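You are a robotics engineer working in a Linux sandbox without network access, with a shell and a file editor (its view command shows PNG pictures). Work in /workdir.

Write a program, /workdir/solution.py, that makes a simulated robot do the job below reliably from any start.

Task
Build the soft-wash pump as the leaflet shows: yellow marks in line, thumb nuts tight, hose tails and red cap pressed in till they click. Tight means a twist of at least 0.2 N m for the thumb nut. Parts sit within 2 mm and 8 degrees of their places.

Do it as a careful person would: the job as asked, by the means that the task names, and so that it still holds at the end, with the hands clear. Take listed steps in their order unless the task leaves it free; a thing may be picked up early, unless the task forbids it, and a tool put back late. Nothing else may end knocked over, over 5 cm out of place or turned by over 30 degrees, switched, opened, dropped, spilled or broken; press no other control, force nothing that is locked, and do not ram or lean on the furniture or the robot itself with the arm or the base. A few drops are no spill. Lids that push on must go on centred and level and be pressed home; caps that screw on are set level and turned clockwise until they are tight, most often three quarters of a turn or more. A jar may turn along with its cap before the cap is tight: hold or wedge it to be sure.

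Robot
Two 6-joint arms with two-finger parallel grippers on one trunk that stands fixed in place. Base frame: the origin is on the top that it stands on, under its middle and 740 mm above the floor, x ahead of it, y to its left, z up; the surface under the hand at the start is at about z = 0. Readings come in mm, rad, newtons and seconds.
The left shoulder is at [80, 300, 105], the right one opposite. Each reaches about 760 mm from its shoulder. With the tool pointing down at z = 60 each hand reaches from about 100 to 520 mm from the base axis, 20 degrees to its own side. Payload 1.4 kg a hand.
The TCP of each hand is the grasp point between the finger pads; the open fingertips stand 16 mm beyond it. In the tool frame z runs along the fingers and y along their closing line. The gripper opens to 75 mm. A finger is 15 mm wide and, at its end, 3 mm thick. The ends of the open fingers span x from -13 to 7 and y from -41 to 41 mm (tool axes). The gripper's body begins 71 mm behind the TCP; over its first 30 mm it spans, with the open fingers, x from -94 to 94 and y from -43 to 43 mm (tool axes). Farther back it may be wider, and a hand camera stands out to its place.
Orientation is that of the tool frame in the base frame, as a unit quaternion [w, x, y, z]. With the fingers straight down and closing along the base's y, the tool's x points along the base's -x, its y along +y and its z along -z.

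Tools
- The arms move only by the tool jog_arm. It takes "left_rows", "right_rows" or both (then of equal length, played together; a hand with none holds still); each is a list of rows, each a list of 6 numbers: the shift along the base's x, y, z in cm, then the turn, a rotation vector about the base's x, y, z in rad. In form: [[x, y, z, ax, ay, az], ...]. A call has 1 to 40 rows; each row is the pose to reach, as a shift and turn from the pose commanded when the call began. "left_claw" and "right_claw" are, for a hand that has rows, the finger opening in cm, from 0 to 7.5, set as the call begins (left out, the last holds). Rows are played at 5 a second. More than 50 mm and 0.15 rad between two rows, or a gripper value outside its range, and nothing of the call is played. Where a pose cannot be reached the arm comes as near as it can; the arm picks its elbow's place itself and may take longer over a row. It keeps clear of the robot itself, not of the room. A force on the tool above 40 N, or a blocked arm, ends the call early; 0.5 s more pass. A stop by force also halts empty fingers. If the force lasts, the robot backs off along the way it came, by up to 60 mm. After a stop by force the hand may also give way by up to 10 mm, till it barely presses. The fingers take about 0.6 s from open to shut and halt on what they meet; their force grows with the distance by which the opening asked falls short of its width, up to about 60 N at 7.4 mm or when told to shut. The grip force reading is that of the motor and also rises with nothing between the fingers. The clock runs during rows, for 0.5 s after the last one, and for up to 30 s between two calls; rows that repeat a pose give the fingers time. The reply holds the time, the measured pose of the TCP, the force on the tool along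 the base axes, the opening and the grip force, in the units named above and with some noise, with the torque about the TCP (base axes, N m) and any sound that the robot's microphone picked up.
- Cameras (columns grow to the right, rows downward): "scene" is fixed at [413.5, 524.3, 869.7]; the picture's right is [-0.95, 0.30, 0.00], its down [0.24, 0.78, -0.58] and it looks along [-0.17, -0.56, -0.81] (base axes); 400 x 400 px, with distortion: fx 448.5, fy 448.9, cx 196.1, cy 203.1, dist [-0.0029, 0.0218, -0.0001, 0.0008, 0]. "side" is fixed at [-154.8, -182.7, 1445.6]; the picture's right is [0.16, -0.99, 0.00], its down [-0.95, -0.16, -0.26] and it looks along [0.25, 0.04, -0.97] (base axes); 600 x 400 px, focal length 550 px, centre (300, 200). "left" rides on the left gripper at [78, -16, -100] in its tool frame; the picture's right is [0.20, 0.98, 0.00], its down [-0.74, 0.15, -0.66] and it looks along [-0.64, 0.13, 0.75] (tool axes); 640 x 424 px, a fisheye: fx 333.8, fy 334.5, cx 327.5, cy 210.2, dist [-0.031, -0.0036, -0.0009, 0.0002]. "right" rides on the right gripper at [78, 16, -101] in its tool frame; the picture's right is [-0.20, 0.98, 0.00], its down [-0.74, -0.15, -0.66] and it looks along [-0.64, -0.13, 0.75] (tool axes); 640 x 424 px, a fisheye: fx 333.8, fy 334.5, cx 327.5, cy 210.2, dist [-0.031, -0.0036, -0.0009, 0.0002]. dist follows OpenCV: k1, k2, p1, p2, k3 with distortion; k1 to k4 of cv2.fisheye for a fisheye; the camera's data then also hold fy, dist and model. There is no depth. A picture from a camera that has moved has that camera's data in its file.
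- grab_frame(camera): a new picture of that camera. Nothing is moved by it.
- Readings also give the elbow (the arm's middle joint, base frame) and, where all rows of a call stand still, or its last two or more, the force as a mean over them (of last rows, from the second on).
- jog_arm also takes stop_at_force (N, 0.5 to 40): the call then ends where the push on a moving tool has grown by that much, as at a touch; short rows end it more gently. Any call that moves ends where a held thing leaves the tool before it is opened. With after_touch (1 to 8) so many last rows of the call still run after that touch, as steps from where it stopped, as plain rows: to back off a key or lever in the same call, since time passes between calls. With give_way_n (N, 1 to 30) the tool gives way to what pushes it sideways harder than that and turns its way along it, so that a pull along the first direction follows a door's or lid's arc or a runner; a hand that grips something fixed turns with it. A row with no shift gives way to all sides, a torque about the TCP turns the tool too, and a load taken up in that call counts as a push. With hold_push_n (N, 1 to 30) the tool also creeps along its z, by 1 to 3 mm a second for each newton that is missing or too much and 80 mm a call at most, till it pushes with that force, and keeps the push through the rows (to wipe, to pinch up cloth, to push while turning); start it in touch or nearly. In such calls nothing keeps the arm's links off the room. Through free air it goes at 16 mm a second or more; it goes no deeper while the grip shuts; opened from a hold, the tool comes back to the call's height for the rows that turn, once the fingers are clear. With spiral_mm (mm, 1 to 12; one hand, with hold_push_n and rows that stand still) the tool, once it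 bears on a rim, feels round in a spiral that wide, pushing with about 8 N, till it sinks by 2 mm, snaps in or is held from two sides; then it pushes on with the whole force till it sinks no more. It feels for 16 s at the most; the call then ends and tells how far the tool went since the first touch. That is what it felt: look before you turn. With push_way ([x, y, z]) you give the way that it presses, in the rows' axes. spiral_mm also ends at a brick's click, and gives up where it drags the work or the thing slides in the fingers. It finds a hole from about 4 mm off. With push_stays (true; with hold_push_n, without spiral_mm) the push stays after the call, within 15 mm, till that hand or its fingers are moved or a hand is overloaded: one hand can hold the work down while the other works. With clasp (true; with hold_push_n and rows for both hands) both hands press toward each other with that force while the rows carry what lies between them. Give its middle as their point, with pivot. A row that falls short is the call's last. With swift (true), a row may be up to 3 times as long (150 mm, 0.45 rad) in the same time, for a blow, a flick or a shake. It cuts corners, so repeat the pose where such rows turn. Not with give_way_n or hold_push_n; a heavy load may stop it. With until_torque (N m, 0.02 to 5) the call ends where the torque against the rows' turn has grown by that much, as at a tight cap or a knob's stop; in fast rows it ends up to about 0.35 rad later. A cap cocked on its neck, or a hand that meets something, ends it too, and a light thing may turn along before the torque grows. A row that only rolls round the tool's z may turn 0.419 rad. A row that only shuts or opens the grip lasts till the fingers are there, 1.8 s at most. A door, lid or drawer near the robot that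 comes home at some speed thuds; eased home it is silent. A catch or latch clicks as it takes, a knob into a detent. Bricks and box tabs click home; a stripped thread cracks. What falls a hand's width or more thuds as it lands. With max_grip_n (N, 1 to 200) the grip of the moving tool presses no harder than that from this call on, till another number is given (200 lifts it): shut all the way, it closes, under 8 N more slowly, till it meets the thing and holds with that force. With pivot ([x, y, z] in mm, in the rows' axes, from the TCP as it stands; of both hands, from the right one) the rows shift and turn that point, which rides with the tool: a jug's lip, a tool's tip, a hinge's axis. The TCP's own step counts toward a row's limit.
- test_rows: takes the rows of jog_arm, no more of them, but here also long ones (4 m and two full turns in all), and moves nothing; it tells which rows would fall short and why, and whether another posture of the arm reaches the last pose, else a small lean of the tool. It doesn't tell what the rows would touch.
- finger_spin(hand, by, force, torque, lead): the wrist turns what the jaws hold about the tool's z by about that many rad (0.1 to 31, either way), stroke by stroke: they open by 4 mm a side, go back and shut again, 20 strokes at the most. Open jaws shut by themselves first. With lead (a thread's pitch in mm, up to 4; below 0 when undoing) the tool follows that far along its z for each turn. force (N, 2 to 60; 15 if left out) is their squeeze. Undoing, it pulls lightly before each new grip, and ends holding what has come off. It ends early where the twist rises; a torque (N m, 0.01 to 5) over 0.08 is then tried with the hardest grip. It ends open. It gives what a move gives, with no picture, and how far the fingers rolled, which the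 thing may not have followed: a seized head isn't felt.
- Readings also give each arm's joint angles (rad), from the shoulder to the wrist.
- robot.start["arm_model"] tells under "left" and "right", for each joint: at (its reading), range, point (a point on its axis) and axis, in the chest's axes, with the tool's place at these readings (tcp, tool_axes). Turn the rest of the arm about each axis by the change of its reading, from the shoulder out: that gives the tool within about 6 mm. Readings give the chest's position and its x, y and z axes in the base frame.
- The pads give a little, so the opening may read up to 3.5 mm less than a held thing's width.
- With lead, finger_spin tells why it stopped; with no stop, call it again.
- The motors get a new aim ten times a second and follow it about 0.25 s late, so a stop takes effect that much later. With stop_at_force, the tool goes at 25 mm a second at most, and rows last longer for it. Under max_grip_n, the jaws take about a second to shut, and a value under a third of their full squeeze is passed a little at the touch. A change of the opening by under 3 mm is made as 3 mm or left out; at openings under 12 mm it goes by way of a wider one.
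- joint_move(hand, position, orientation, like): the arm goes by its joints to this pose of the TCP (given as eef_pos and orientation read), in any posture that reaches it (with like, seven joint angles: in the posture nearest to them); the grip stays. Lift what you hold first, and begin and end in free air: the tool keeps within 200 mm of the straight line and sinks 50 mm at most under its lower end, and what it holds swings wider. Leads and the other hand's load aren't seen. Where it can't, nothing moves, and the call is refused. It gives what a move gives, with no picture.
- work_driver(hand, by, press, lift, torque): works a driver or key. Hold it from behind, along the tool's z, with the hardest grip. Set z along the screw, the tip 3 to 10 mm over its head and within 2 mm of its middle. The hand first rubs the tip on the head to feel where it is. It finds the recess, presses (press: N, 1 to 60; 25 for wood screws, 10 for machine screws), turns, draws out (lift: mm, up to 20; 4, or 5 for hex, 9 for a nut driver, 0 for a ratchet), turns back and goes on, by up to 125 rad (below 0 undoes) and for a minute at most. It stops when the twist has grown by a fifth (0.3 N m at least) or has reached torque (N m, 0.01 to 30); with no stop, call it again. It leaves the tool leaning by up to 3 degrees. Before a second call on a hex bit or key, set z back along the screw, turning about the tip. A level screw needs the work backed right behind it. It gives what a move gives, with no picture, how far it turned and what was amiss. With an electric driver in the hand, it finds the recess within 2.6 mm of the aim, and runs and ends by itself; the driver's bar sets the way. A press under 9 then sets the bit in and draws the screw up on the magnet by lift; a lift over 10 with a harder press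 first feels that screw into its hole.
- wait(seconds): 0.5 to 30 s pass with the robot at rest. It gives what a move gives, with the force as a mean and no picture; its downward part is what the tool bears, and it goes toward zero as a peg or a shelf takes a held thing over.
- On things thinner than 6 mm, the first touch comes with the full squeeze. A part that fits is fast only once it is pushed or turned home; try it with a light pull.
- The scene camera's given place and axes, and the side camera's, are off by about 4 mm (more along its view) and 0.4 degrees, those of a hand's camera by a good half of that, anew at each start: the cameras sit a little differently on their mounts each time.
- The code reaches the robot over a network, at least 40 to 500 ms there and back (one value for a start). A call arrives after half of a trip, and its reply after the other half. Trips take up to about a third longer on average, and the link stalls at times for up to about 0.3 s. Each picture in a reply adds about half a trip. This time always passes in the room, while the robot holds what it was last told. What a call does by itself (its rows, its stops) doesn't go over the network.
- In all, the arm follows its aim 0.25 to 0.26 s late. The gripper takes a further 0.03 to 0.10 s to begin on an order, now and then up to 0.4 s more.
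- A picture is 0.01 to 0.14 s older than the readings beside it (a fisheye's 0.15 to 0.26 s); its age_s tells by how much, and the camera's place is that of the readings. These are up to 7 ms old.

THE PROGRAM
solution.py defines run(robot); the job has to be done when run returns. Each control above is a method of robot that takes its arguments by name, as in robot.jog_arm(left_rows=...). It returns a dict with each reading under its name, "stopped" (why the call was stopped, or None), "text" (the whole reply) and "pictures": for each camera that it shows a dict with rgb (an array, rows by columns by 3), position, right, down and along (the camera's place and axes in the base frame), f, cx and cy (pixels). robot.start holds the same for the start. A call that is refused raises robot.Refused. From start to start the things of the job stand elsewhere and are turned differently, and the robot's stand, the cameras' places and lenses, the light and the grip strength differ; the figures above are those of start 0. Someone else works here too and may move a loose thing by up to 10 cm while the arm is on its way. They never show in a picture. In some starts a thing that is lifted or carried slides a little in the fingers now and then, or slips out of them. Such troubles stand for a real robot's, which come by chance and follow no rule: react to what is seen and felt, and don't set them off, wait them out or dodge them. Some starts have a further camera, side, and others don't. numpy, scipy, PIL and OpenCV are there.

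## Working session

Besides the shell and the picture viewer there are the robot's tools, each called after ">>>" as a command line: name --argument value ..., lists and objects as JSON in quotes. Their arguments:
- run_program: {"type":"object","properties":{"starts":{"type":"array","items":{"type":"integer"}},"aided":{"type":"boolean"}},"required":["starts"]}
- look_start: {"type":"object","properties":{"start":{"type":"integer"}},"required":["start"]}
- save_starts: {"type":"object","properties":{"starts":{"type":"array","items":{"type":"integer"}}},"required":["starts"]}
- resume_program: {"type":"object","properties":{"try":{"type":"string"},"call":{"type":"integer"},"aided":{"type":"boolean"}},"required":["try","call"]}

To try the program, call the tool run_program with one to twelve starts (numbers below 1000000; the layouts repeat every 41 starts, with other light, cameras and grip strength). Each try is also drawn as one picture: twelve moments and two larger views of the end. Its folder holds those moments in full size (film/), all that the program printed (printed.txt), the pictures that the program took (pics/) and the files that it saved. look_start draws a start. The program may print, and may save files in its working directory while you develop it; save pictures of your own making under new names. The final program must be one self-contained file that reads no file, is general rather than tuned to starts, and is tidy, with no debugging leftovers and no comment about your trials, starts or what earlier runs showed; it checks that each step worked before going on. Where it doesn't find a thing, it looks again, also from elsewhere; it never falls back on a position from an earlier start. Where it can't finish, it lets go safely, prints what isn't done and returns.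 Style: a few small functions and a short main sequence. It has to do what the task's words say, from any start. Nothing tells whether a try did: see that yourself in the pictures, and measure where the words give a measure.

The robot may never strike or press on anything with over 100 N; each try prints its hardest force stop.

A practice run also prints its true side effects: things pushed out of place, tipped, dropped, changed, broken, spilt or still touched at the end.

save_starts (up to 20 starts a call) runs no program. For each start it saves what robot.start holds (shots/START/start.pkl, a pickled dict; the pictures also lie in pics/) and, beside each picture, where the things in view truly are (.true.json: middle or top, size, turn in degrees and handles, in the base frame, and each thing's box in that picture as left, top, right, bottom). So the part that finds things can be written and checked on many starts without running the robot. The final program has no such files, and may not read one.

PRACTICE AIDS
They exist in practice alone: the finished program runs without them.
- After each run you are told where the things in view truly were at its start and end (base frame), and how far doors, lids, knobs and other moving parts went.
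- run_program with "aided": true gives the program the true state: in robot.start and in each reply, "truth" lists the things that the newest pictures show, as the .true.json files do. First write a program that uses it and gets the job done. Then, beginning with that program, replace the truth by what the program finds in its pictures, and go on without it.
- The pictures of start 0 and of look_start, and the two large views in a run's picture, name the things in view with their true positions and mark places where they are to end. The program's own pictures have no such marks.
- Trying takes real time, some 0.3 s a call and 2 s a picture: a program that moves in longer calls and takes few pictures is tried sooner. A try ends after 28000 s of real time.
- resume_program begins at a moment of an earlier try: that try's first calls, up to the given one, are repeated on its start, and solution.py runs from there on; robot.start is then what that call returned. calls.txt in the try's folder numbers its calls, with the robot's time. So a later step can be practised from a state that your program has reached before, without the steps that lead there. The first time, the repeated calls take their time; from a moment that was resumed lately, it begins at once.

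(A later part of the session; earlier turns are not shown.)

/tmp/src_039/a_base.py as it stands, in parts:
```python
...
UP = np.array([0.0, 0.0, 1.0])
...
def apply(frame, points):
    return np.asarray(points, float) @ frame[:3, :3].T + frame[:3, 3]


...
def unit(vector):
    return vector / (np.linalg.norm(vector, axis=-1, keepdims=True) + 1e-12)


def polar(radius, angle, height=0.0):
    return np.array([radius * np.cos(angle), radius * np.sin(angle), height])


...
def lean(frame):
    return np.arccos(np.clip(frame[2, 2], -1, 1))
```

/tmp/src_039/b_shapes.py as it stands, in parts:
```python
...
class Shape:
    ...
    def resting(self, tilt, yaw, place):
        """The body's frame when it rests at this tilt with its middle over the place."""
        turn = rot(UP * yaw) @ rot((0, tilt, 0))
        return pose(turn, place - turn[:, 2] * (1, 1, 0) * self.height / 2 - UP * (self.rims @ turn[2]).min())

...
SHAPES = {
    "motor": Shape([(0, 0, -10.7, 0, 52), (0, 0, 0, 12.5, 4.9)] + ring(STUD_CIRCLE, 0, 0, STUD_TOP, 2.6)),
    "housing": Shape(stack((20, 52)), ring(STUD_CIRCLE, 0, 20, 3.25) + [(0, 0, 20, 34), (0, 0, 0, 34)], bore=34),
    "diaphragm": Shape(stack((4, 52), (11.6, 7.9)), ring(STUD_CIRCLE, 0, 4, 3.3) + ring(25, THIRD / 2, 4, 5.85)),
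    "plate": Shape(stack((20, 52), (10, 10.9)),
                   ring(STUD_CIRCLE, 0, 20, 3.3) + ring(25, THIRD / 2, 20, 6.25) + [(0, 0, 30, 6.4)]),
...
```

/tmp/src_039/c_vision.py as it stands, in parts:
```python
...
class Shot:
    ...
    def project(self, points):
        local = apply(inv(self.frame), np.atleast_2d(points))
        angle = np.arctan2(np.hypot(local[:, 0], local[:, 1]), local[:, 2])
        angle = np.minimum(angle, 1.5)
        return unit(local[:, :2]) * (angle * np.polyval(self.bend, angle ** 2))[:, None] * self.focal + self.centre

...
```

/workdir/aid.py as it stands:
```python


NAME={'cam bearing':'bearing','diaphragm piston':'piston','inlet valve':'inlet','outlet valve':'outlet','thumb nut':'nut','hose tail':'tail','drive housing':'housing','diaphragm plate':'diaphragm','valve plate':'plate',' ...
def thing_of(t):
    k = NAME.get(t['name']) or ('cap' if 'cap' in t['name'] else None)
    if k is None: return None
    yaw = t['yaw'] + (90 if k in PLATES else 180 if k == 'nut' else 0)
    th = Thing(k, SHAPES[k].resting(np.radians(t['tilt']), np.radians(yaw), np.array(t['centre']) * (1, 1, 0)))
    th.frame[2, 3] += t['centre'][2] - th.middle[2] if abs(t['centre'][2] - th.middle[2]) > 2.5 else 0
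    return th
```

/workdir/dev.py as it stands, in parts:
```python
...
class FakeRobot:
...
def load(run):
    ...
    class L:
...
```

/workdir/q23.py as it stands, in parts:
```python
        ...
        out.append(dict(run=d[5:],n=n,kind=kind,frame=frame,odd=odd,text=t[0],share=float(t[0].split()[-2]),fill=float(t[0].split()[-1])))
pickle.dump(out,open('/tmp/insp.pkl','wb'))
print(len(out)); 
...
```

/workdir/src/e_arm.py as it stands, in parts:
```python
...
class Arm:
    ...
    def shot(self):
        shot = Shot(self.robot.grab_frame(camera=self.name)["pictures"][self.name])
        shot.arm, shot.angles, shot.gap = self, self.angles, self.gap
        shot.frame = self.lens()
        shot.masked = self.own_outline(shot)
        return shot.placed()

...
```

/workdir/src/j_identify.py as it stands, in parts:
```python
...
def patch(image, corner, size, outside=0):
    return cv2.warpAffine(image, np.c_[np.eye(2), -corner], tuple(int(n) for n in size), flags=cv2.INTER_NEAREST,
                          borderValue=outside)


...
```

```bash
cd /workdir && cat > q24.py <<'E'
from dev import *
S=pickle.load(open('/tmp/insp.pkl','rb'))
def faces(shot, frame, shape):
    circle = np.array([polar(1, a) for a in np.linspace(0, 2 * np.pi, 24, endpoint=False)])
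    rims = apply(frame, np.array([[(x, y, z) + r * circle for z in (low, high)] for x, y, low, high, r in shape.solids]))
    pixels = shot.project(rims.reshape(-1, 3)).reshape(*rims.shape[:3], 2)
    away = np.linalg.norm(rims.mean(2) - shot.frame[:3, 3], axis=2)
    corner = np.floor(pixels.min((0, 1, 2))).astype(int) - 3
    mask = np.zeros(np.ceil(pixels.max((0, 1, 2)) - corner + 4).astype(int)[::-1], np.uint8)
    for k in np.argsort(-away.mean(1)):
        for label, outline in ((2 * k + 1, pixels[k].reshape(-1, 2)), (2 * k + 2, pixels[k, away[k].argmin()])):
            cv2.fillConvexPoly(mask, cv2.convexHull(((outline - corner) * 8).round().astype(np.int32)), int(label), shift=3)
    return corner, mask
def explained(shot, frame, shape, bg, pad=7):
    corner, mask = faces(shot, frame, shape)
    w = np.log(patch(shot.rgb, corner - pad, np.array(mask.shape[::-1]) + 2 * pad) + 8) - bg
    tot = 0
    for k in np.unique(mask)[1:]:
        m = (mask == k).astype(np.float32)
        tot = tot + sum(cv2.matchTemplate(np.ascontiguousarray(w[..., c]), m, cv2.TM_CCORR) ** 2 for c in range(3)) / m.sum()
    return tot.max()
res=[]; cache=None
for o in S:
    if o['share']<0.45 or o['fill']<0.3 or 0.3<lean(o['frame'])<2.8: continue
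    if cache!=o['run']: arms,L=load(o['run']); cache=o['run']
    s=L[o['n']]; shape=SHAPES[o['kind']]; mid=apply(o['frame'],UP*shape.height/2)
    u=s.project(mid)[0]; px=334/np.linalg.norm(mid-s.frame[:3,3]); R=int(15*px)
    win=np.log(patch(s.rgb,np.round(u).astype(int)-R,(2*R+1,)*2)+8); r=np.hypot(*np.mgrid[-R:R+1,-R:R+1])
    bg=np.median(win[(r>R-2*px)&(r<R)],0); T=((win-bg)**2).sum(2)[r<R-2*px].sum()
    E=[explained(s,shape.resting(t,0,mid*(1,1,0)+UP*(mid[2]-shape.height/2)),shape,bg) for t in (0,np.pi)]
    res.append((o['kind'],bool(o['odd']),np.degrees(np.arcsin(unit(s.frame[:3,3]-mid)[2])),E[1]/E[0],(T-E[1])/(T-E[0]),o['run'],o['n']))
pickle.dump(res,open('/tmp/res.pkl','wb'))
for kind in ('piston','inlet','outlet'):
    for lo,hi in ((0,30),(30,50),(50,70),(70,90)):
        a=np.array([r[3:5] for r in res if r[0]==kind and not r[1] and lo<=r[2]<hi])
        if len(a): print(kind,lo,hi,len(a),'ratio',np.percentile(a[:,0],[0,10,50,90,100]),'resid',np.percentile(a[:,1],[0,10,50,90,100]))
for r in res:
    if r[1] or r[3]>1.0: print(r[0],r[1],'%.0f %.2f %.2f'%r[2:5],r[5:])
E
python3 q24.py
```

```text
piston 0 30 5 ratio [0.71 0.72 0.75 0.83 0.85] resid [1.36 1.4  1.63 1.8  1.91]
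piston 30 50 169 ratio [0.74 0.8  0.89 0.95 1.01] resid [  -3.46    1.42    1.89    2.75 5461.32]
piston 50 70 1 ratio [0.96 0.96 0.96 0.96 0.96] resid [1.55 1.55 1.55 1.55 1.55]
piston 70 90 5 ratio [0.99 0.99 0.99 1.01 1.01] resid [0.88 0.91 1.2  1.24 1.25]
inlet 0 30 13 ratio [0.94 0.95 0.99 1.02 1.07] resid [0.78 0.93 1.02 1.13 1.32]
inlet 30 50 159 ratio [0.92 0.94 0.98 1.07 1.13] resid [0.62 0.9  1.05 1.24 1.45]
inlet 70 90 7 ratio [1.02 1.02 1.05 1.07 1.08] resid [0.81 0.83 0.95 0.96 0.97]
outlet 0 30 1 ratio [0.88 0.88 0.88 0.88 0.88] resid [1.25 1.25 1.25 1.25 1.25]
outlet 30 50 53 ratio [0.91 0.93 0.95 1.   1.17] resid [0.72 0.99 1.18 1.35 1.5 ]
outlet 70 90 1 ratio [0.99 0.99 0.99 0.99 0.99] resid [1.04 1.04 1.04 1.04 1.04]
inlet False 44 1.07 0.77 ('033_start125', 96)
inlet False 43 1.13 0.62 ('033_start125', 112)
inlet False 36 1.11 0.76 ('033_start127', 96)
piston True 37 1.68 0.67 ('034_start126', 90)
piston True 31 2.29 0.67 ('034_start126', 91)
piston True 36 1.97 0.54 ('034_start126', 96)
piston True 31 2.35 0.69 ('034_start126', 97)
piston True 37 1.38 0.64 ('034_start126', 102)
inlet False 39 1.02 0.96 ('034_start126', 131)
outlet False 43 1.06 0.85 ('034_start126', 149)
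inlet False 37 1.12 0.65 ('034_start127', 146)
inlet False 44 1.02 0.94 ('034_start131', 102)
inlet False 43 1.08 0.92 ('034_start132', 93)
inlet False 48 1.08 0.93 ('034_start132', 101)
inlet False 50 1.08 0.90 ('034_start132', 109)
inlet False 31 1.04 0.88 ('034_start133', 109)
inlet False 35 1.04 0.86 ('034_start134', 93)
inlet False 37 1.05 0.88 ('034_start134', 104)
inlet False 47 1.01 0.98 ('036_start164', 135)
piston False 31 1.01 0.98 ('036_start165', 64)
inlet False 42 1.08 0.72 ('036_start166', 108)
piston True 42 1.01 0.97 ('036_start167', 82)
piston True 34 1.12 0.84 ('036_start167', 83)
piston False 81 1.01 0.95 ('036_start167', 99)
outlet False 44 1.03 0.91 ('036_start167', 185)
inlet False 29 1.07 0.78 ('036_start170', 117)
inlet False 41 1.01 0.97 ('036_start172', 122)
inlet False 46 1.07 0.92 ('036_start174', 121)
inlet False 29 1.03 0.91 ('036_start174', 131)
inlet False 35 1.05 0.83 ('036_start175', 103)
inlet False 37 1.07 0.82 ('036_start175', 123)
inlet False 41 1.10 0.69 ('036_start177', 113)
inlet False 42 1.02 0.97 ('036_start178', 110)
inlet False 40 1.00 1.00 ('036_start178', 134)
piston False 79 1.01 0.88 ('038_start221', 88)
inlet False 44 1.07 0.76 ('038_start223', 102)
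outlet False 32 1.17 0.78 ('038_start223', 137)
inlet False 37 1.01 0.95 ('038_start224', 120)
inlet False 37 1.03 0.91 ('038_start225', 122)
outlet False 30 1.00 0.98 ('038_start225', 144)
outlet False 30 1.12 0.72 ('038_start226', 135)
inlet False 82 1.06 0.81 ('038_start227', 105)
inlet False 74 1.02 0.96 ('038_start227', 115)
inlet False 37 1.01 0.97 ('038_start229', 104)
inlet False 37 1.06 0.74 ('038_start229', 119)
inlet False 44 1.03 0.95 ('038_start230', 113)
inlet False 32 1.01 0.98 ('038_start232', 104)
inlet False 32 1.09 0.75 ('038_start233', 125)
inlet False 42 1.06 0.80 ('039_start236', 103)
inlet False 43 1.05 0.94 ('039_start238', 129)
inlet False 37 1.02 0.94 ('039_start239', 104)
inlet False 83 1.03 0.85 ('039_start240', 126)
inlet False 42 1.07 0.90 ('039_start242', 106)
inlet False 44 1.08 0.92 ('039_start242', 116)
inlet False 49 1.01 0.98 ('039_start242', 126)
inlet False 46 1.06 0.94 ('039_start243', 132)
inlet False 36 1.02 0.92 ('039_start265', 125)
inlet True 28 1.21 0.85 ('039_start265', 135)
inlet False 43 1.10 0.82 ('040_start245', 133)
piston True 47 1.51 0.68 ('040_start249', 84)
inlet False 36 1.00 0.99 ('040_start249', 105)
outlet False 42 1.06 0.85 ('040_start249', 138)
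inlet False 36 1.01 0.97 ('040_start250', 106)
inlet False 33 1.12 0.92 ('040_start258', 142)
inlet False 78 1.08 0.89 ('040_start268', 117)
inlet False 85 1.05 0.97 ('040_start268', 121)
inlet False 42 1.01 0.98 ('040_start268', 124)
inlet False 83 1.02 0.95 ('040_start268', 134)
inlet False 80 1.05 0.95 ('040_start281', 114)
inlet False 28 1.00 0.99 ('040_start281', 133)
piston True 30 1.93 0.56 ('040_start282', 81)
piston True 50 1.10 0.71 ('040_start282', 82)
piston True 72 1.08 0.54 ('040_start282', 83)
piston True 81 1.07 0.50 ('040_start282', 84)
piston True 80 1.03 0.64 ('040_start282', 85)
inlet False 44 1.00 1.00 ('040_start282', 122)
inlet False 30 1.01 0.98 ('040_start285', 127)
```

```bash
cd /workdir && cat > q24.py <<'E'
from dev import *
S=pickle.load(open('/tmp/insp.pkl','rb'))
def faces(shot, frame, shape):
    circle = np.array([polar(1, a) for a in np.linspace(0, 2 * np.pi, 24, endpoint=False)])
    rims = apply(frame, np.array([[(x, y, z) + r * circle for z in (low, high)] for x, y, low, high, r in shape.solids]))
    pixels = shot.project(rims.reshape(-1, 3)).reshape(*rims.shape[:3], 2)
    away = np.linalg.norm(rims.mean(2) - shot.frame[:3, 3], axis=2)
    corner = np.floor(pixels.min((0, 1, 2))).astype(int) - 3
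    mask = np.zeros(np.ceil(pixels.max((0, 1, 2)) - corner + 4).astype(int)[::-1], np.uint8)
    for k in np.argsort(-away.mean(1)):
        for label, outline in ((2 * k + 1, pixels[k].reshape(-1, 2)), (2 * k + 2, pixels[k, away[k].argmin()])):
            cv2.fillConvexPoly(mask, cv2.convexHull(((outline - corner) * 8).round().astype(np.int32)), int(label), shift=3)
    return corner, mask
def misfit(shot, frame, shape, pad=9):
    """mean squared residual with one colour per face and one for the rim of background; best shift"""
    corner, mask = faces(shot, frame, shape)
    mask[(mask == 0) & (cv2.dilate(mask, np.ones((7, 7))) > 0)] = 9
    w = np.log(patch(shot.rgb, corner - pad, np.array(mask.shape[::-1]) + 2 * pad) + 8).astype(np.float32)
    w -= w.mean((0,1))
    C = lambda im, m: cv2.matchTemplate(np.ascontiguousarray(im), m.astype(np.float32), cv2.TM_CCORR)
    tot = C((w ** 2).sum(2), mask > 0)
    left = tot.copy()
    for k in np.unique(mask)[1:]:
        left -= sum(C(w[..., c], mask == k) ** 2 for c in range(3)) / (mask == k).sum()
    tot -= sum(C(w[..., c], mask > 0) ** 2 for c in range(3)) / (mask > 0).sum()
    return left.min() / (mask > 0).sum(), (left/tot).min()
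res=[]; cache=None
for o in S:
    if o['share']<0.45 or o['fill']<0.3 or 0.3<lean(o['frame'])<2.8: continue
    if cache!=o['run']: arms,L=load(o['run']); cache=o['run']
    s=L[o['n']]; shape=SHAPES[o['kind']]; mid=apply(o['frame'],UP*shape.height/2)
    E=np.array([misfit(s,shape.resting(t,0,mid*(1,1,0)+UP*(mid[2]-shape.height/2)),shape) for t in (0,np.pi)])
    res.append((o['kind'],bool(o['odd']),np.degrees(np.arcsin(unit(s.frame[:3,3]-mid)[2])),*(E[1]/E[0]),o['run'],o['n']))
for kind in ('piston','inlet','outlet'):
    for lo,hi in ((0,30),(30,50),(50,70),(70,90)):
        a=np.array([r[3:5] for r in res if r[0]==kind and not r[1] and lo<=r[2]<hi])
        if len(a): print(kind,lo,hi,len(a),'abs',np.percentile(a[:,0],[0,3,10,50,90]),'rel',np.percentile(a[:,1],[0,3,10,50,90]))
for r in res:
    if r[1] or (r[4]<1.15 and r[0]=='piston'): print(r[0],r[1],'%.0f %.2f %.2f'%r[2:5],r[5:])
E
python3 q24.py
```

```text
piston 0 30 5 abs [1.04 1.06 1.11 1.33 1.48] rel [1.18 1.21 1.27 1.6  1.78]
piston 30 50 169 abs [0.83 1.05 1.3  1.73 2.36] rel [1.04 1.16 1.38 1.86 2.44]
piston 50 70 1 abs [1.71 1.71 1.71 1.71 1.71] rel [1.69 1.69 1.69 1.69 1.69]
piston 70 90 5 abs [0.91 0.91 0.91 1.03 1.17] rel [0.97 0.98 0.99 1.14 1.29]
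inlet 0 30 13 abs [0.68 0.75 0.89 1.   1.17] rel [0.88 0.89 0.92 1.09 1.22]
inlet 30 50 159 abs [0.57 0.81 0.91 1.08 1.24] rel [0.78 0.88 0.98 1.07 1.22]
inlet 70 90 7 abs [0.69 0.69 0.69 0.74 0.86] rel [0.69 0.69 0.7  0.77 0.88]
outlet 0 30 1 abs [1.05 1.05 1.05 1.05 1.05] rel [1.15 1.15 1.15 1.15 1.15]
outlet 30 50 53 abs [0.73 0.89 1.03 1.15 1.32] rel [0.69 1.01 1.05 1.14 1.33]
outlet 70 90 1 abs [0.93 0.93 0.93 0.93 0.93] rel [0.95 0.95 0.95 0.95 0.95]
piston False 48 1.52 1.11 ('033_start127', 63)
piston True 37 0.71 0.60 ('034_start126', 90)
piston True 31 0.95 0.65 ('034_start126', 91)
piston True 36 0.53 0.45 ('034_start126', 96)
piston True 31 0.86 0.57 ('034_start126', 97)
piston True 37 0.67 0.62 ('034_start126', 102)
piston False 47 2.36 1.06 ('034_start127', 104)
piston False 48 0.96 1.04 ('036_start164', 82)
piston False 31 1.04 1.13 ('036_start165', 64)
piston True 42 1.06 0.61 ('036_start167', 82)
piston True 34 1.12 0.61 ('036_start167', 83)
piston False 81 0.92 1.01 ('036_start167', 99)
piston False 37 1.04 1.04 ('036_start167', 100)
piston False 83 1.03 1.14 ('036_start178', 68)
piston False 79 0.91 0.97 ('038_start221', 88)
inlet True 28 1.07 0.83 ('039_start265', 135)
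piston True 47 0.51 0.49 ('040_start249', 84)
piston True 30 0.44 0.41 ('040_start282', 81)
piston True 50 0.84 0.72 ('040_start282', 82)
piston True 72 0.53 0.55 ('040_start282', 83)
piston True 81 0.46 0.48 ('040_start282', 84)
piston True 80 0.62 0.66 ('040_start282', 85)
```

```bash
cd /workdir && ls && wc -l src/*.py && cat mk.sh && cat q24.py
```

```text
__pycache__
aid.py
brief.py
c1.pkl
c1.py
c2.py
c3.py
c4.py
cam.py
d1.py
d2.py
d3.py
d3.sh
d4.py
dbg.py
dev.py
e1.py
e2.py
e3.py
ed.py
fake.py
fitg.py
fits.py
g1.py
g2.py
g3.pkl
g3.py
g4.py
g5.py
ins.py
kin.py
mk.sh
mkt.sh
mos.py
nn.sh
p1.py
p2.py
pics
pk.py
pkm.py
q.py
q1.py
q10.py
q11.py
q12.py
q13.py
q14.py
q15.py
q16.py
q17.py
q18.py
q19.py
q2.py
q20.py
q21.py
q22.py
q23.py
q24.py
q2_.py
q3.py
q4.py
q5.py
q6.py
q7.py
q8.py
q9.py
rims.py
rims2.py
rs.py
rt.py
rub.py
runs
shots
show.py
solution.py
src
src_034
st.py
st1.py
start0
t.py
t2.py
t3.py
t4.py
truth.py
v
xlib.py
    95 src/a_base.py
   148 src/b_shapes.py
   153 src/c_vision.py
    70 src/d_chain.py
   232 src/e_arm.py
   126 src/f_scene.py
   102 src/g_moves.py
    98 src/h_calibration.py
   129 src/i_colour.py
   196 src/j_identify.py
    34 src/k_seats.py
    81 src/k_survey.py
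   165 src/l_grasps.py
   166 src/m_handling.py
   246 src/n_seating.py
    74 src/o_nuts.py
    62 src/p_pressing.py
    70 src/z_main.py
  2247 total
#!/bin/bash
# mk.sh [test file] [checkpoint]: development build
cd /workdir; cat src/[a-y]_*.py aid.py ${1:-src/z_main.py} dbg.py > solution.py
if [ -n "$2" ]; then echo "SAVED = _zl.decompress(_b64.b64decode('$(python3 -c "import sys,zlib,base64;print(base64.b64encode(zlib.compress(open('$2','rb').read())).decode())")'))" >> solution.py
python3 -c "
import pickle,pickletools
for op,a,_ in pickletools.genops(open('$2','rb').read()):
    if op.name.startswith('BININT'): print('resume at call',a); break"
else echo "SAVED = None" >> solution.py; fi
python3 -m py_compile solution.py
from dev import *
S=pickle.load(open('/tmp/insp.pkl','rb'))
def faces(shot, frame, shape):
    circle = np.array([polar(1, a) for a in np.linspace(0, 2 * np.pi, 24, endpoint=False)])
    rims = apply(frame, np.array([[(x, y, z) + r * circle for z in (low, high)] for x, y, low, high, r in shape.solids]))
    pixels = shot.project(rims.reshape(-1, 3)).reshape(*rims.shape[:3], 2)
    away = np.linalg.norm(rims.mean(2) - shot.frame[:3, 3], axis=2)
    corner = np.floor(pixels.min((0, 1, 2))).astype(int) - 3
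    mask = np.zeros(np.ceil(pixels.max((0, 1, 2)) - corner + 4).astype(int)[::-1], np.uint8)
    for k in np.argsort(-away.mean(1)):
        for label, outline in ((2 * k + 1, pixels[k].reshape(-1, 2)), (2 * k + 2, pixels[k, away[k].argmin()])):
            cv2.fillConvexPoly(mask, cv2.convexHull(((outline - corner) * 8).round().astype(np.int32)), int(label), shift=3)
    return corner, mask
def misfit(shot, frame, shape, pad=9):
    """mean squared residual with one colour per face and one for the rim of background; best shift"""
    corner, mask = faces(shot, frame, shape)
    mask[(mask == 0) & (cv2.dilate(mask, np.ones((7, 7))) > 0)] = 9
    w = np.log(patch(shot.rgb, corner - pad, np.array(mask.shape[::-1]) + 2 * pad) + 8).astype(np.float32)
    w -= w.mean((0,1))
    C = lambda im, m: cv2.matchTemplate(np.ascontiguousarray(im), m.astype(np.float32), cv2.TM_CCORR)
    tot = C((w ** 2).sum(2), mask > 0)
    left = tot.copy()
    for k in np.unique(mask)[1:]:
        left -= sum(C(w[..., c], mask == k) ** 2 for c in range(3)) / (mask == k).sum()
    tot -= sum(C(w[..., c], mask > 0) ** 2 for c in range(3)) / (mask > 0).sum()
    return left.min() / (mask > 0).sum(), (left/tot).min()
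res=[]; cache=None
for o in S:
    if o['share']<0.45 or o['fill']<0.3 or 0.3<lean(o['frame'])<2.8: continue
    if cache!=o['run']: arms,L=load(o['run']); cache=o['run']
    s=L[o['n']]; shape=SHAPES[o['kind']]; mid=apply(o['frame'],UP*shape.height/2)
    E=np.array([misfit(s,shape.resting(t,0,mid*(1,1,0)+UP*(mid[2]-shape.height/2)),shape) for t in (0,np.pi)])
    res.append((o['kind'],bool(o['odd']),np.degrees(np.arcsin(unit(s.frame[:3,3]-mid)[2])),*(E[1]/E[0]),o['run'],o['n']))
for kind in ('piston','inlet','outlet'):
    for lo,hi in ((0,30),(30,50),(50,70),(70,90)):
        a=np.array([r[3:5] for r in res if r[0]==kind and not r[1] and lo<=r[2]<hi])
        if len(a): print(kind,lo,hi,len(a),'abs',np.percentile(a[:,0],[0,3,10,50,90]),'rel',np.percentile(a[:,1],[0,3,10,50,90]))
for r in res:
    if r[1] or (r[4]<1.15 and r[0]=='piston'): print(r[0],r[1],'%.0f %.2f %.2f'%r[2:5],r[5:])
```

```bash
cd /workdir && cat src/a_base.py src/b_shapes.py src/c_vision.py
```

```text
"""Builds the soft-wash pump with two soft arms, guided by the hand cameras.

Lengths are in mm, angles in rad. A pose is a 4 x 4 matrix. The frame of a part has its origin in
the middle of the face that goes down in the pump, and z up along its axis.
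"""
import contextlib
import copy
import functools
import itertools
from collections import namedtuple

import cv2
import numpy as np
from scipy.optimize import differential_evolution, least_squares
from scipy.spatial.transform import Rotation

HANDS = ("left", "right")
UP = np.array([0.0, 0.0, 1.0])
TOOL_DOWN = np.diag([-1.0, 1.0, -1.0])
THIRD = 2 * np.pi / 3


# ---------------------------------------------------------------- geometry

def rot(vector):
    return cv2.Rodrigues(np.array(vector, float))[0]


def rotvec(matrix):
    return Rotation.from_matrix(matrix).as_rotvec()


def pose(turn=None, place=(0, 0, 0)):
    out = np.eye(4)
    out[:3, :3] = np.eye(3) if turn is None else turn
    out[:3, 3] = place
    return out


def inv(frame):
    return pose(frame[:3, :3].T, -frame[:3, 3] @ frame[:3, :3])


def apply(frame, points):
    return np.asarray(points, float) @ frame[:3, :3].T + frame[:3, 3]


def shifted(frame, by):
    return pose(frame[:3, :3], frame[:3, 3] + by)


def twisted(frame, twist):
    """The frame shifted by twist[:3] and turned about its own origin by twist[3:]."""
    return pose(rot(twist[3:]) @ frame[:3, :3], frame[:3, 3] + twist[:3])


def between(start, end):
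    return np.r_[end[:3, 3] - start[:3, 3], rotvec(end[:3, :3] @ start[:3, :3].T)]


def turned(frame, vector, about):
    return pose(rot(vector), about) @ shifted(frame, -np.asarray(about, float))


def unit(vector):
    return vector / (np.linalg.norm(vector, axis=-1, keepdims=True) + 1e-12)


def polar(radius, angle, height=0.0):
    return np.array([radius * np.cos(angle), radius * np.sin(angle), height])


def heading(vector):
    return np.arctan2(vector[1], vector[0])


def wrap(angle, period=2 * np.pi):
    return (angle + period / 2) % period - period / 2


def standing(place, yaw=0.0):
    return pose(rot(UP * yaw), place)


def aligned(frame, axis):
    """The frame turned the shortest way about its origin so that its z lies along the axis."""
    cross = np.cross(frame[:3, 2], axis)
    angle = np.arctan2(np.linalg.norm(cross), frame[:3, 2] @ axis)
    way = unit(cross) if np.linalg.norm(cross) > 1e-9 else frame[:3, 0]
    return twisted(frame, np.r_[0, 0, 0, way * angle])


def lean(frame):
    return np.arccos(np.clip(frame[2, 2], -1, 1))


# ---------------------------------------------------------------- the parts

class Shape:
    """A body made of upright cylinders (x, y, low, high, radius) with round holes (x, y, height, radius)."""

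    def __init__(self, solids, holes=(), bore=0.0):
        self.solids = np.array(solids, float)
        self.bore = bore
        self.radius = (np.hypot(*self.solids[:, :2].T) + self.solids[:, 4]).max()
        self.height = self.solids[:, 3].max()
        rims = [(x, y, z, r) for x, y, low, high, r in solids for z in (low, high)] + list(holes)
        points, tangents = [], []
        for x, y, z, r in rims:
            angles = np.linspace(0, 2 * np.pi, int(12 + 2 * r), endpoint=False)
            points += [polar(r, a, z) + (x, y, 0) for a in angles]
            tangents += [polar(1, a + np.pi / 2) for a in angles]
        self.rims, self.tangents = np.array(points), np.array(tangents)

    def edges(self, eye):
        """Points and directions of the rims and of the outline seen from the eye."""
        points, tangents = [self.rims], [self.tangents]
        for x, y, low, high, r in self.solids:
            away = eye[:2] - (x, y)
            spread = np.arccos(min(1.0, r / (np.hypot(*away) + 1e-6)))
            count = int(2 + (high - low) / 2)
            rise = np.outer(low + (high - low) * (np.arange(count) + 0.5) / count, UP)
            for side in (-1, 1):
                points.append(polar(r, heading(away) + side * spread) + (x, y, 0) + rise)
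                tangents.append(np.tile(UP, (count, 1)))
        return np.vstack(points), np.vstack(tangents)

    def hides(self, eye, points, skin=0.35):
        """Which of the points lie behind or inside the body, seen from the eye."""
        x, y, low, high, r = self.solids.T
        way = points - eye
        way[:, 2] = np.where(np.abs(way[:, 2]) < 1e-6, 1e-6, way[:, 2])
        square = (way[:, :2] ** 2).sum(1)[:, None] + 1e-9
        middle = -(way[:, :1] * (eye[0] - x) + way[:, 1:2] * (eye[1] - y)) / square
        miss = ((eye[0] - x) ** 2 + (eye[1] - y) ** 2) / square - middle ** 2
        half = np.sqrt(np.maximum((r - skin) ** 2 / square - miss, 0))
        ends = (low + skin - eye[2]) / way[:, 2:], (high - skin - eye[2]) / way[:, 2:]
        enter = np.maximum(np.maximum(middle - half, np.minimum(*ends)), 0)
        leave = np.minimum(np.minimum(middle + half, np.maximum(*ends)), 1)
        hit = enter < leave
        if self.bore:
            free = np.sqrt(np.maximum((self.bore + skin) ** 2 / square - miss, 0))
            hit &= (enter < middle - free) | (leave > middle + free)
        return hit.any(1)

    def resting(self, tilt, yaw, place):
        """The body's frame when it rests at this tilt with its middle over the place."""
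        turn = rot(UP * yaw) @ rot((0, tilt, 0))
        return pose(turn, place - turn[:, 2] * (1, 1, 0) * self.height / 2 - UP * (self.rims @ turn[2]).min())

    def balls(self, frame):
        """Balls (x, y, z, radius) along the body's rims, placed by the frame."""
        points = apply(frame, self.rims[::6])
        return np.c_[points, np.ones(len(points))]

    def distance(self, points):
        x, y, low, high, r = self.solids.T
        out = np.hypot(points[..., :1] - x, points[..., 1:2] - y)
        out = np.maximum(out - r, self.bore - out) if self.bore else out - r
        over = np.maximum(points[..., 2:] - high, low - points[..., 2:])
        return (np.hypot(np.maximum(out, 0), np.maximum(over, 0)) + np.minimum(np.maximum(out, over), 0)).min(-1)


class Block:
    """A convex body: a box, with further faces (normal, point) cut off."""

    def __init__(self, low, high, *cuts):
        faces = [(e, high) for e in np.eye(3)] + [(-e, low) for e in np.eye(3)] + list(cuts)
        self.normals = unit(np.array([normal for normal, _ in faces], float))
        self.offsets = (self.normals * [point for _, point in faces]).sum(1)

    def distance(self, points):
        return (points @ self.normals.T - self.offsets).max(-1)

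    def hides(self, eye, points, skin=0.0):
        height, rate = self.offsets - skin - self.normals @ eye, (points - eye) @ self.normals.T + 1e-9
        enter = np.where(rate < 0, height / rate, 0).max(1).clip(0)
        return enter < np.where(rate > 0, height / rate, 1).min(1).clip(None, 1)


class Balls:
    """A body made of balls."""

    def __init__(self, centres, radii):
        self.centres, self.radii = centres, radii

    def hides(self, eye, points, skin=0.0):
        away, way = self.centres - eye, points - eye
        along = unit(way) @ away.T
        nearest = along.clip(0, np.linalg.norm(way, axis=1, keepdims=True))
        return ((away ** 2).sum(1) - 2 * along * nearest + nearest ** 2 < (self.radii - skin) ** 2).any(1)


def ring(radius, first, *rest, count=3):
    return [(*polar(radius, first + k * THIRD)[:2], *rest) for k in range(count)]


def stack(*steps):
    """Cylinders on one axis, from (height, radius) pairs going up."""
    tops = np.cumsum([height for height, _ in steps])
    return [(0, 0, top - height, top, radius) for top, (height, radius) in zip(tops, steps)]


STUD_CIRCLE, STUD_TOP = 43.0, 70.0
SHAPES = {
    "motor": Shape([(0, 0, -10.7, 0, 52), (0, 0, 0, 12.5, 4.9)] + ring(STUD_CIRCLE, 0, 0, STUD_TOP, 2.6)),
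    "housing": Shape(stack((20, 52)), ring(STUD_CIRCLE, 0, 20, 3.25) + [(0, 0, 20, 34), (0, 0, 0, 34)], bore=34),
    "diaphragm": Shape(stack((4, 52), (11.6, 7.9)), ring(STUD_CIRCLE, 0, 4, 3.3) + ring(25, THIRD / 2, 4, 5.85)),
    "plate": Shape(stack((20, 52), (10, 10.9)),
                   ring(STUD_CIRCLE, 0, 20, 3.3) + ring(25, THIRD / 2, 20, 6.25) + [(0, 0, 30, 6.4)]),
    "cover": Shape(stack((18, 52), (16, 19), (9, 6.9)) + ring(37, -THIRD / 2, 18, 29.5, 9.8, count=2),
                   ring(STUD_CIRCLE, 0, 18, 3.3) + ring(37, -THIRD / 2, 29.5, 5.65, count=2)),
    "bearing": Shape(stack((12, 16)), [(0, 0, 12, r) for r in (5.3, 8.3, 13.45)], bore=5.3),
    "piston": Shape(stack((6.8, 5.15), (8.8, 8.9)), [(0, 0, 15.6, 5.4)]),
    "inlet": Shape(stack((6, 5.25), (10, 7.7))),
    "outlet": Shape(stack((6, 5.25), (10, 7.7))),
    "nut": Shape(stack((20, 6.0), (12, 12.65)), [(0, 0, 0, 3.2), (0, 0, 32, 3.2)]),
    "tail": Shape(stack((10, 5.2), (11.3, 8.4), (20.7, 5.4)), [(0, 0, 42, 3.2)]),
    "cap": Shape(stack((23.3, 15.6))),
}

# Bare steel mirrors the mat, so these parts have a hue on some of their steps only.
VALVE = Shape(stack((0.5, 5.25), (5.5, 5.25), (10, 7.7)))
COATS = {"bearing": (Shape([(0, 0, 11, 12, 13.5)]), ["red"]), "inlet": (VALVE, ["grey", "mat", "green"]),
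         "outlet": (VALVE, ["grey", "mat", "blue"])}

# For each kind: its hue, the share of it that has that hue, and the tilts at which it rests, the likeliest first.
Kind = namedtuple("Kind", "hue share rests")
LEVEL, FLIPPED = np.pi / 2, np.pi
KINDS = {
    "housing": Kind("grey", 0.65, [0]),
    "diaphragm": Kind("orange", 0.95, [0]),
    "plate": Kind("grey", 1.0, [0]),
    "cover": Kind("blue", 0.9, [0]),
    "bearing": Kind("red", 0.44, [0]),
    "piston": Kind("grey", 0.95, [0, LEVEL, FLIPPED]),
    "inlet": Kind("green", 0.8, [0, LEVEL, FLIPPED]),
    "outlet": Kind("blue", 0.85, [0, LEVEL, FLIPPED]),
    "nut": Kind("brass", 0.88, [LEVEL, 1.24, 0, FLIPPED]),
    "tail": Kind("grey", 0.95, [1.71, 0]),
    "cap": Kind("red", 0.82, [0, LEVEL]),
}
PLATES = ("housing", "diaphragm", "plate", "cover")

# ---------------------------------------------------------------- pictures

class Shot:
    """A picture of a hand camera, with the pose from which it was taken."""

    def __init__(self, picture):
        self.rgb = cv2.GaussianBlur(picture["rgb"].astype(np.float32), (0, 0), 0.7)
        self.focal = np.array([picture["f"], picture["fy"]])
        self.centre = np.array([picture["cx"], picture["cy"]])
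        self.bend = np.r_[np.array(picture["dist"])[::-1], 1.0]
        axes = np.array([picture["right"], picture["down"], picture["along"]]).T
        self.read = pose(Rotation.from_matrix(axes).as_matrix(), picture["position"])
        self.frame = self.read
        self.masked = np.zeros(self.rgb.shape[:2], bool)
        self.arm = self.angles = self.hues = None
        self.fingers = []

    def placed(self):
        """Sets the camera's pose by what is now known of the arm's errors."""
        self.frame = self.arm.tool(self.angles) @ self.arm.lens()
        return self

    def close_up(self):
        """The same shot for things between the fingers, which hide only what lies behind them."""
        view, tool = copy.copy(self), self.arm.tool(self.angles)
        view.masked = np.zeros_like(self.masked)
        view.fingers = [(block, tool @ at) for block, at in self.arm.fingers(self.gap + 1)]
        return view

    def project(self, points):
        local = apply(inv(self.frame), np.atleast_2d(points))
        angle = np.arctan2(np.hypot(local[:, 0], local[:, 1]), local[:, 2])
        angle = np.minimum(angle, 1.5)
        return unit(local[:, :2]) * (angle * np.polyval(self.bend, angle ** 2))[:, None] * self.focal + self.centre

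    def rays(self, pixels):
        flat = (np.atleast_2d(pixels) - self.centre) / self.focal
        angle = size = np.hypot(flat[:, 0], flat[:, 1])
        for _ in range(6):
            angle = size / np.polyval(self.bend, angle ** 2)
        return np.c_[unit(flat) * np.sin(angle)[:, None], np.cos(angle)] @ self.frame[:3, :3].T

    def on_level(self, pixels, height):
        rays = self.rays(pixels)
        return self.frame[:3, 3] + rays * ((height - self.frame[2, 3]) / np.minimum(rays[:, 2:], -1e-3))

    def shows(self, pixels):
        rows, columns = self.masked.shape
        column, row = np.round(pixels).astype(int).T
        inside = (column > 2) & (column < columns - 3) & (row > 2) & (row < rows - 3)
        inside &= np.hypot(*((pixels - self.centre) / self.focal).T) < 0.97
        return inside & ~self.masked[row.clip(0, rows - 1), column.clip(0, columns - 1)]

    def sample(self, pixels, image=None):
        pixels = pixels.astype(np.float32)
        return cv2.remap(self.rgb if image is None else image, pixels[..., 0], pixels[..., 1], cv2.INTER_CUBIC,
                         borderMode=cv2.BORDER_REPLICATE)

    def outline(self, bodies, others=()):
        """The edges of the bodies that are in view: their points, pixels and normals in the picture."""
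        eye = self.frame[:3, 3]
        found = [(frame, *shape.edges(apply(inv(frame), eye))) for shape, frame in bodies]
        points = np.vstack([apply(frame, p) for frame, p, _ in found])
        tangents = np.vstack([t @ frame[:3, :3].T for frame, _, t in found])
        pixels = self.project(points)
        seen = self.shows(pixels)
        for group, skin in ((bodies, 0.35), ([*others, *self.fingers], -1.5)):
            for shape, frame in group:
                seen[seen] = ~shape.hides(apply(inv(frame), eye), apply(inv(frame), points[seen]), skin)
        along = unit(self.project(points[seen] + 0.1 * tangents[seen]) - pixels[seen])
        return points[seen], pixels[seen], along[:, ::-1] * (-1, 1)

    def nearest_edges(self, pixels, normals, reach):
        """Along each normal, the offset to the most likely edge and how strong that edge is."""
        steps = np.arange(-reach - 1, reach + 1.01, 0.5)
        line = pixels[:, None] + steps[:, None] * normals[:, None]
        side = (normals[:, ::-1] * (-1, 1))[:, None]
        profile = sum(self.sample(line + k * side) for k in (-1.2, 0, 1.2)) / 3
        slope = np.linalg.norm(profile[:, 2:] - profile[:, :-2], axis=2)
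        before, at, after = slope[:, :-2], slope[:, 1:-1], slope[:, 2:]
        merit = ((at > before) & (at >= after)) * np.minimum(at, 20) * np.exp(-(steps[2:-2] / reach) ** 2)
        best = np.arange(len(pixels)), merit.argmax(1)
        fine = 0.25 * (before - after)[best] / np.minimum((before + after - 2 * at)[best], -1e-6)
        return steps[2:-2][best[1]] + fine.clip(-0.25, 0.25), at[best] * (merit[best] > 0)

    def best_shift(self, pixels, normals, reach, slack=3):
        """The shift of an outline at which it meets the most edges that run its way, and its score."""
        low = np.floor(pixels.min(0)).astype(int) - reach - 4
        size = np.ceil(pixels.max(0)).astype(int) + reach + 5 - low
        window = cv2.warpAffine(self.rgb, np.c_[np.eye(2), -low], tuple(size), borderMode=cv2.BORDER_REPLICATE)
        dx, dy = (cv2.Sobel(window, -1, *order, scale=0.125) for order in ((1, 0), (0, 1)))
        xx, xy, yy = (dx * dx).sum(2), (dx * dy).sum(2), (dy * dy).sum(2)
        strength, way = np.sqrt(xx + yy), 0.5 * np.arctan2(2 * xy, xx - yy)
        strength = strength / (strength + 4)
        bins = np.round(np.arctan2(normals[:, 1], normals[:, 0]) * 12 / np.pi).astype(int) % 12
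        total = np.zeros((2 * reach + 1,) * 2, np.float32)
        for k in np.unique(bins):
            match = strength * np.cos(way - k * np.pi / 12) ** 8
            match = cv2.blur(cv2.dilate(match, np.ones((slack, slack))), (3, 3))
            for column, row in np.round(pixels[bins == k] - low).astype(int):
                total += match[row - reach:row + reach + 1, column - reach:column + reach + 1]
        row, column = np.unravel_index(total.argmax(), total.shape)
        return np.array([column - reach, row - reach]), total.max() / len(pixels)


class Fit:
    """A pose found in pictures, what they tell about it, and the share of edges that were met."""

    def __init__(self, frame, information, share, count):
        self.frame, self.information, self.share, self.count = frame, information, share, count


def fit_edges(shots, bodies, frame, spread, reaches=(6, 4, 3, 2, 2), others=(), guess=None):
    """Moves the frame, in which the bodies are given, till their edges lie on those of the pictures.

    spread is how far the frame may be from the guess: six standard deviations or an information matrix.
    """
    guess = frame if guess is None else guess
    prior = spread if np.ndim(spread) == 2 else np.diag(np.array(spread, float) ** -2)
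    for reach in reaches:
        rows, offsets, strengths = [], [], []
        for shot in shots:
            points, pixels, normals = shot.outline([(shape, frame @ at) for shape, at in bodies], others)
            if len(points):
                offset, strength = shot.nearest_edges(pixels, normals, reach)
                slope = np.stack([((shot.project(points + 0.1 * e) - pixels) * normals).sum(1) * 10
                                  for e in np.eye(3)], 1)
                rows.append(np.c_[slope, np.cross(points - frame[:3, 3], slope)])
                offsets.append(offset)
                strengths.append(strength)
        if sum(map(len, offsets)) < 8:
            return Fit(frame, np.zeros((6, 6)), 0.0, 0)
        rows, offsets, strengths = np.vstack(rows), np.concatenate(offsets), np.concatenate(strengths)
        step, pull = np.zeros(6), prior @ between(frame, guess)
        for soft in (1.0, 0.6, 0.35, 0.25, 0.25):
            misses = offsets - rows @ step
            weights = np.clip((strengths - 2) / 8, 0, 1) / (1 + (misses / (soft * reach)) ** 2) ** 2
            information = rows.T @ (rows * weights[:, None])
            step = np.linalg.solve(information + prior, rows.T @ (weights * offsets) + pull)
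        frame = twisted(frame, step)
    return Fit(frame, information, np.mean((np.abs(misses) < 0.9) & (strengths > 2.5)), len(misses))


def search_edges(shot, bodies, frame, reach, others=(), slack=3):
    """The frame swung about the camera to where the bodies' edges match best, and the score there."""
    _, pixels, normals = shot.outline([(shape, frame @ at) for shape, at in bodies], others)
    if len(pixels) < 8:
        return frame, 0.0
    shift, score = shot.best_shift(pixels, normals, reach, slack)
    old, new = shot.rays([pixels.mean(0), pixels.mean(0) + shift])
    return turned(frame, np.cross(old, new), shot.frame[:3, 3]), score
```

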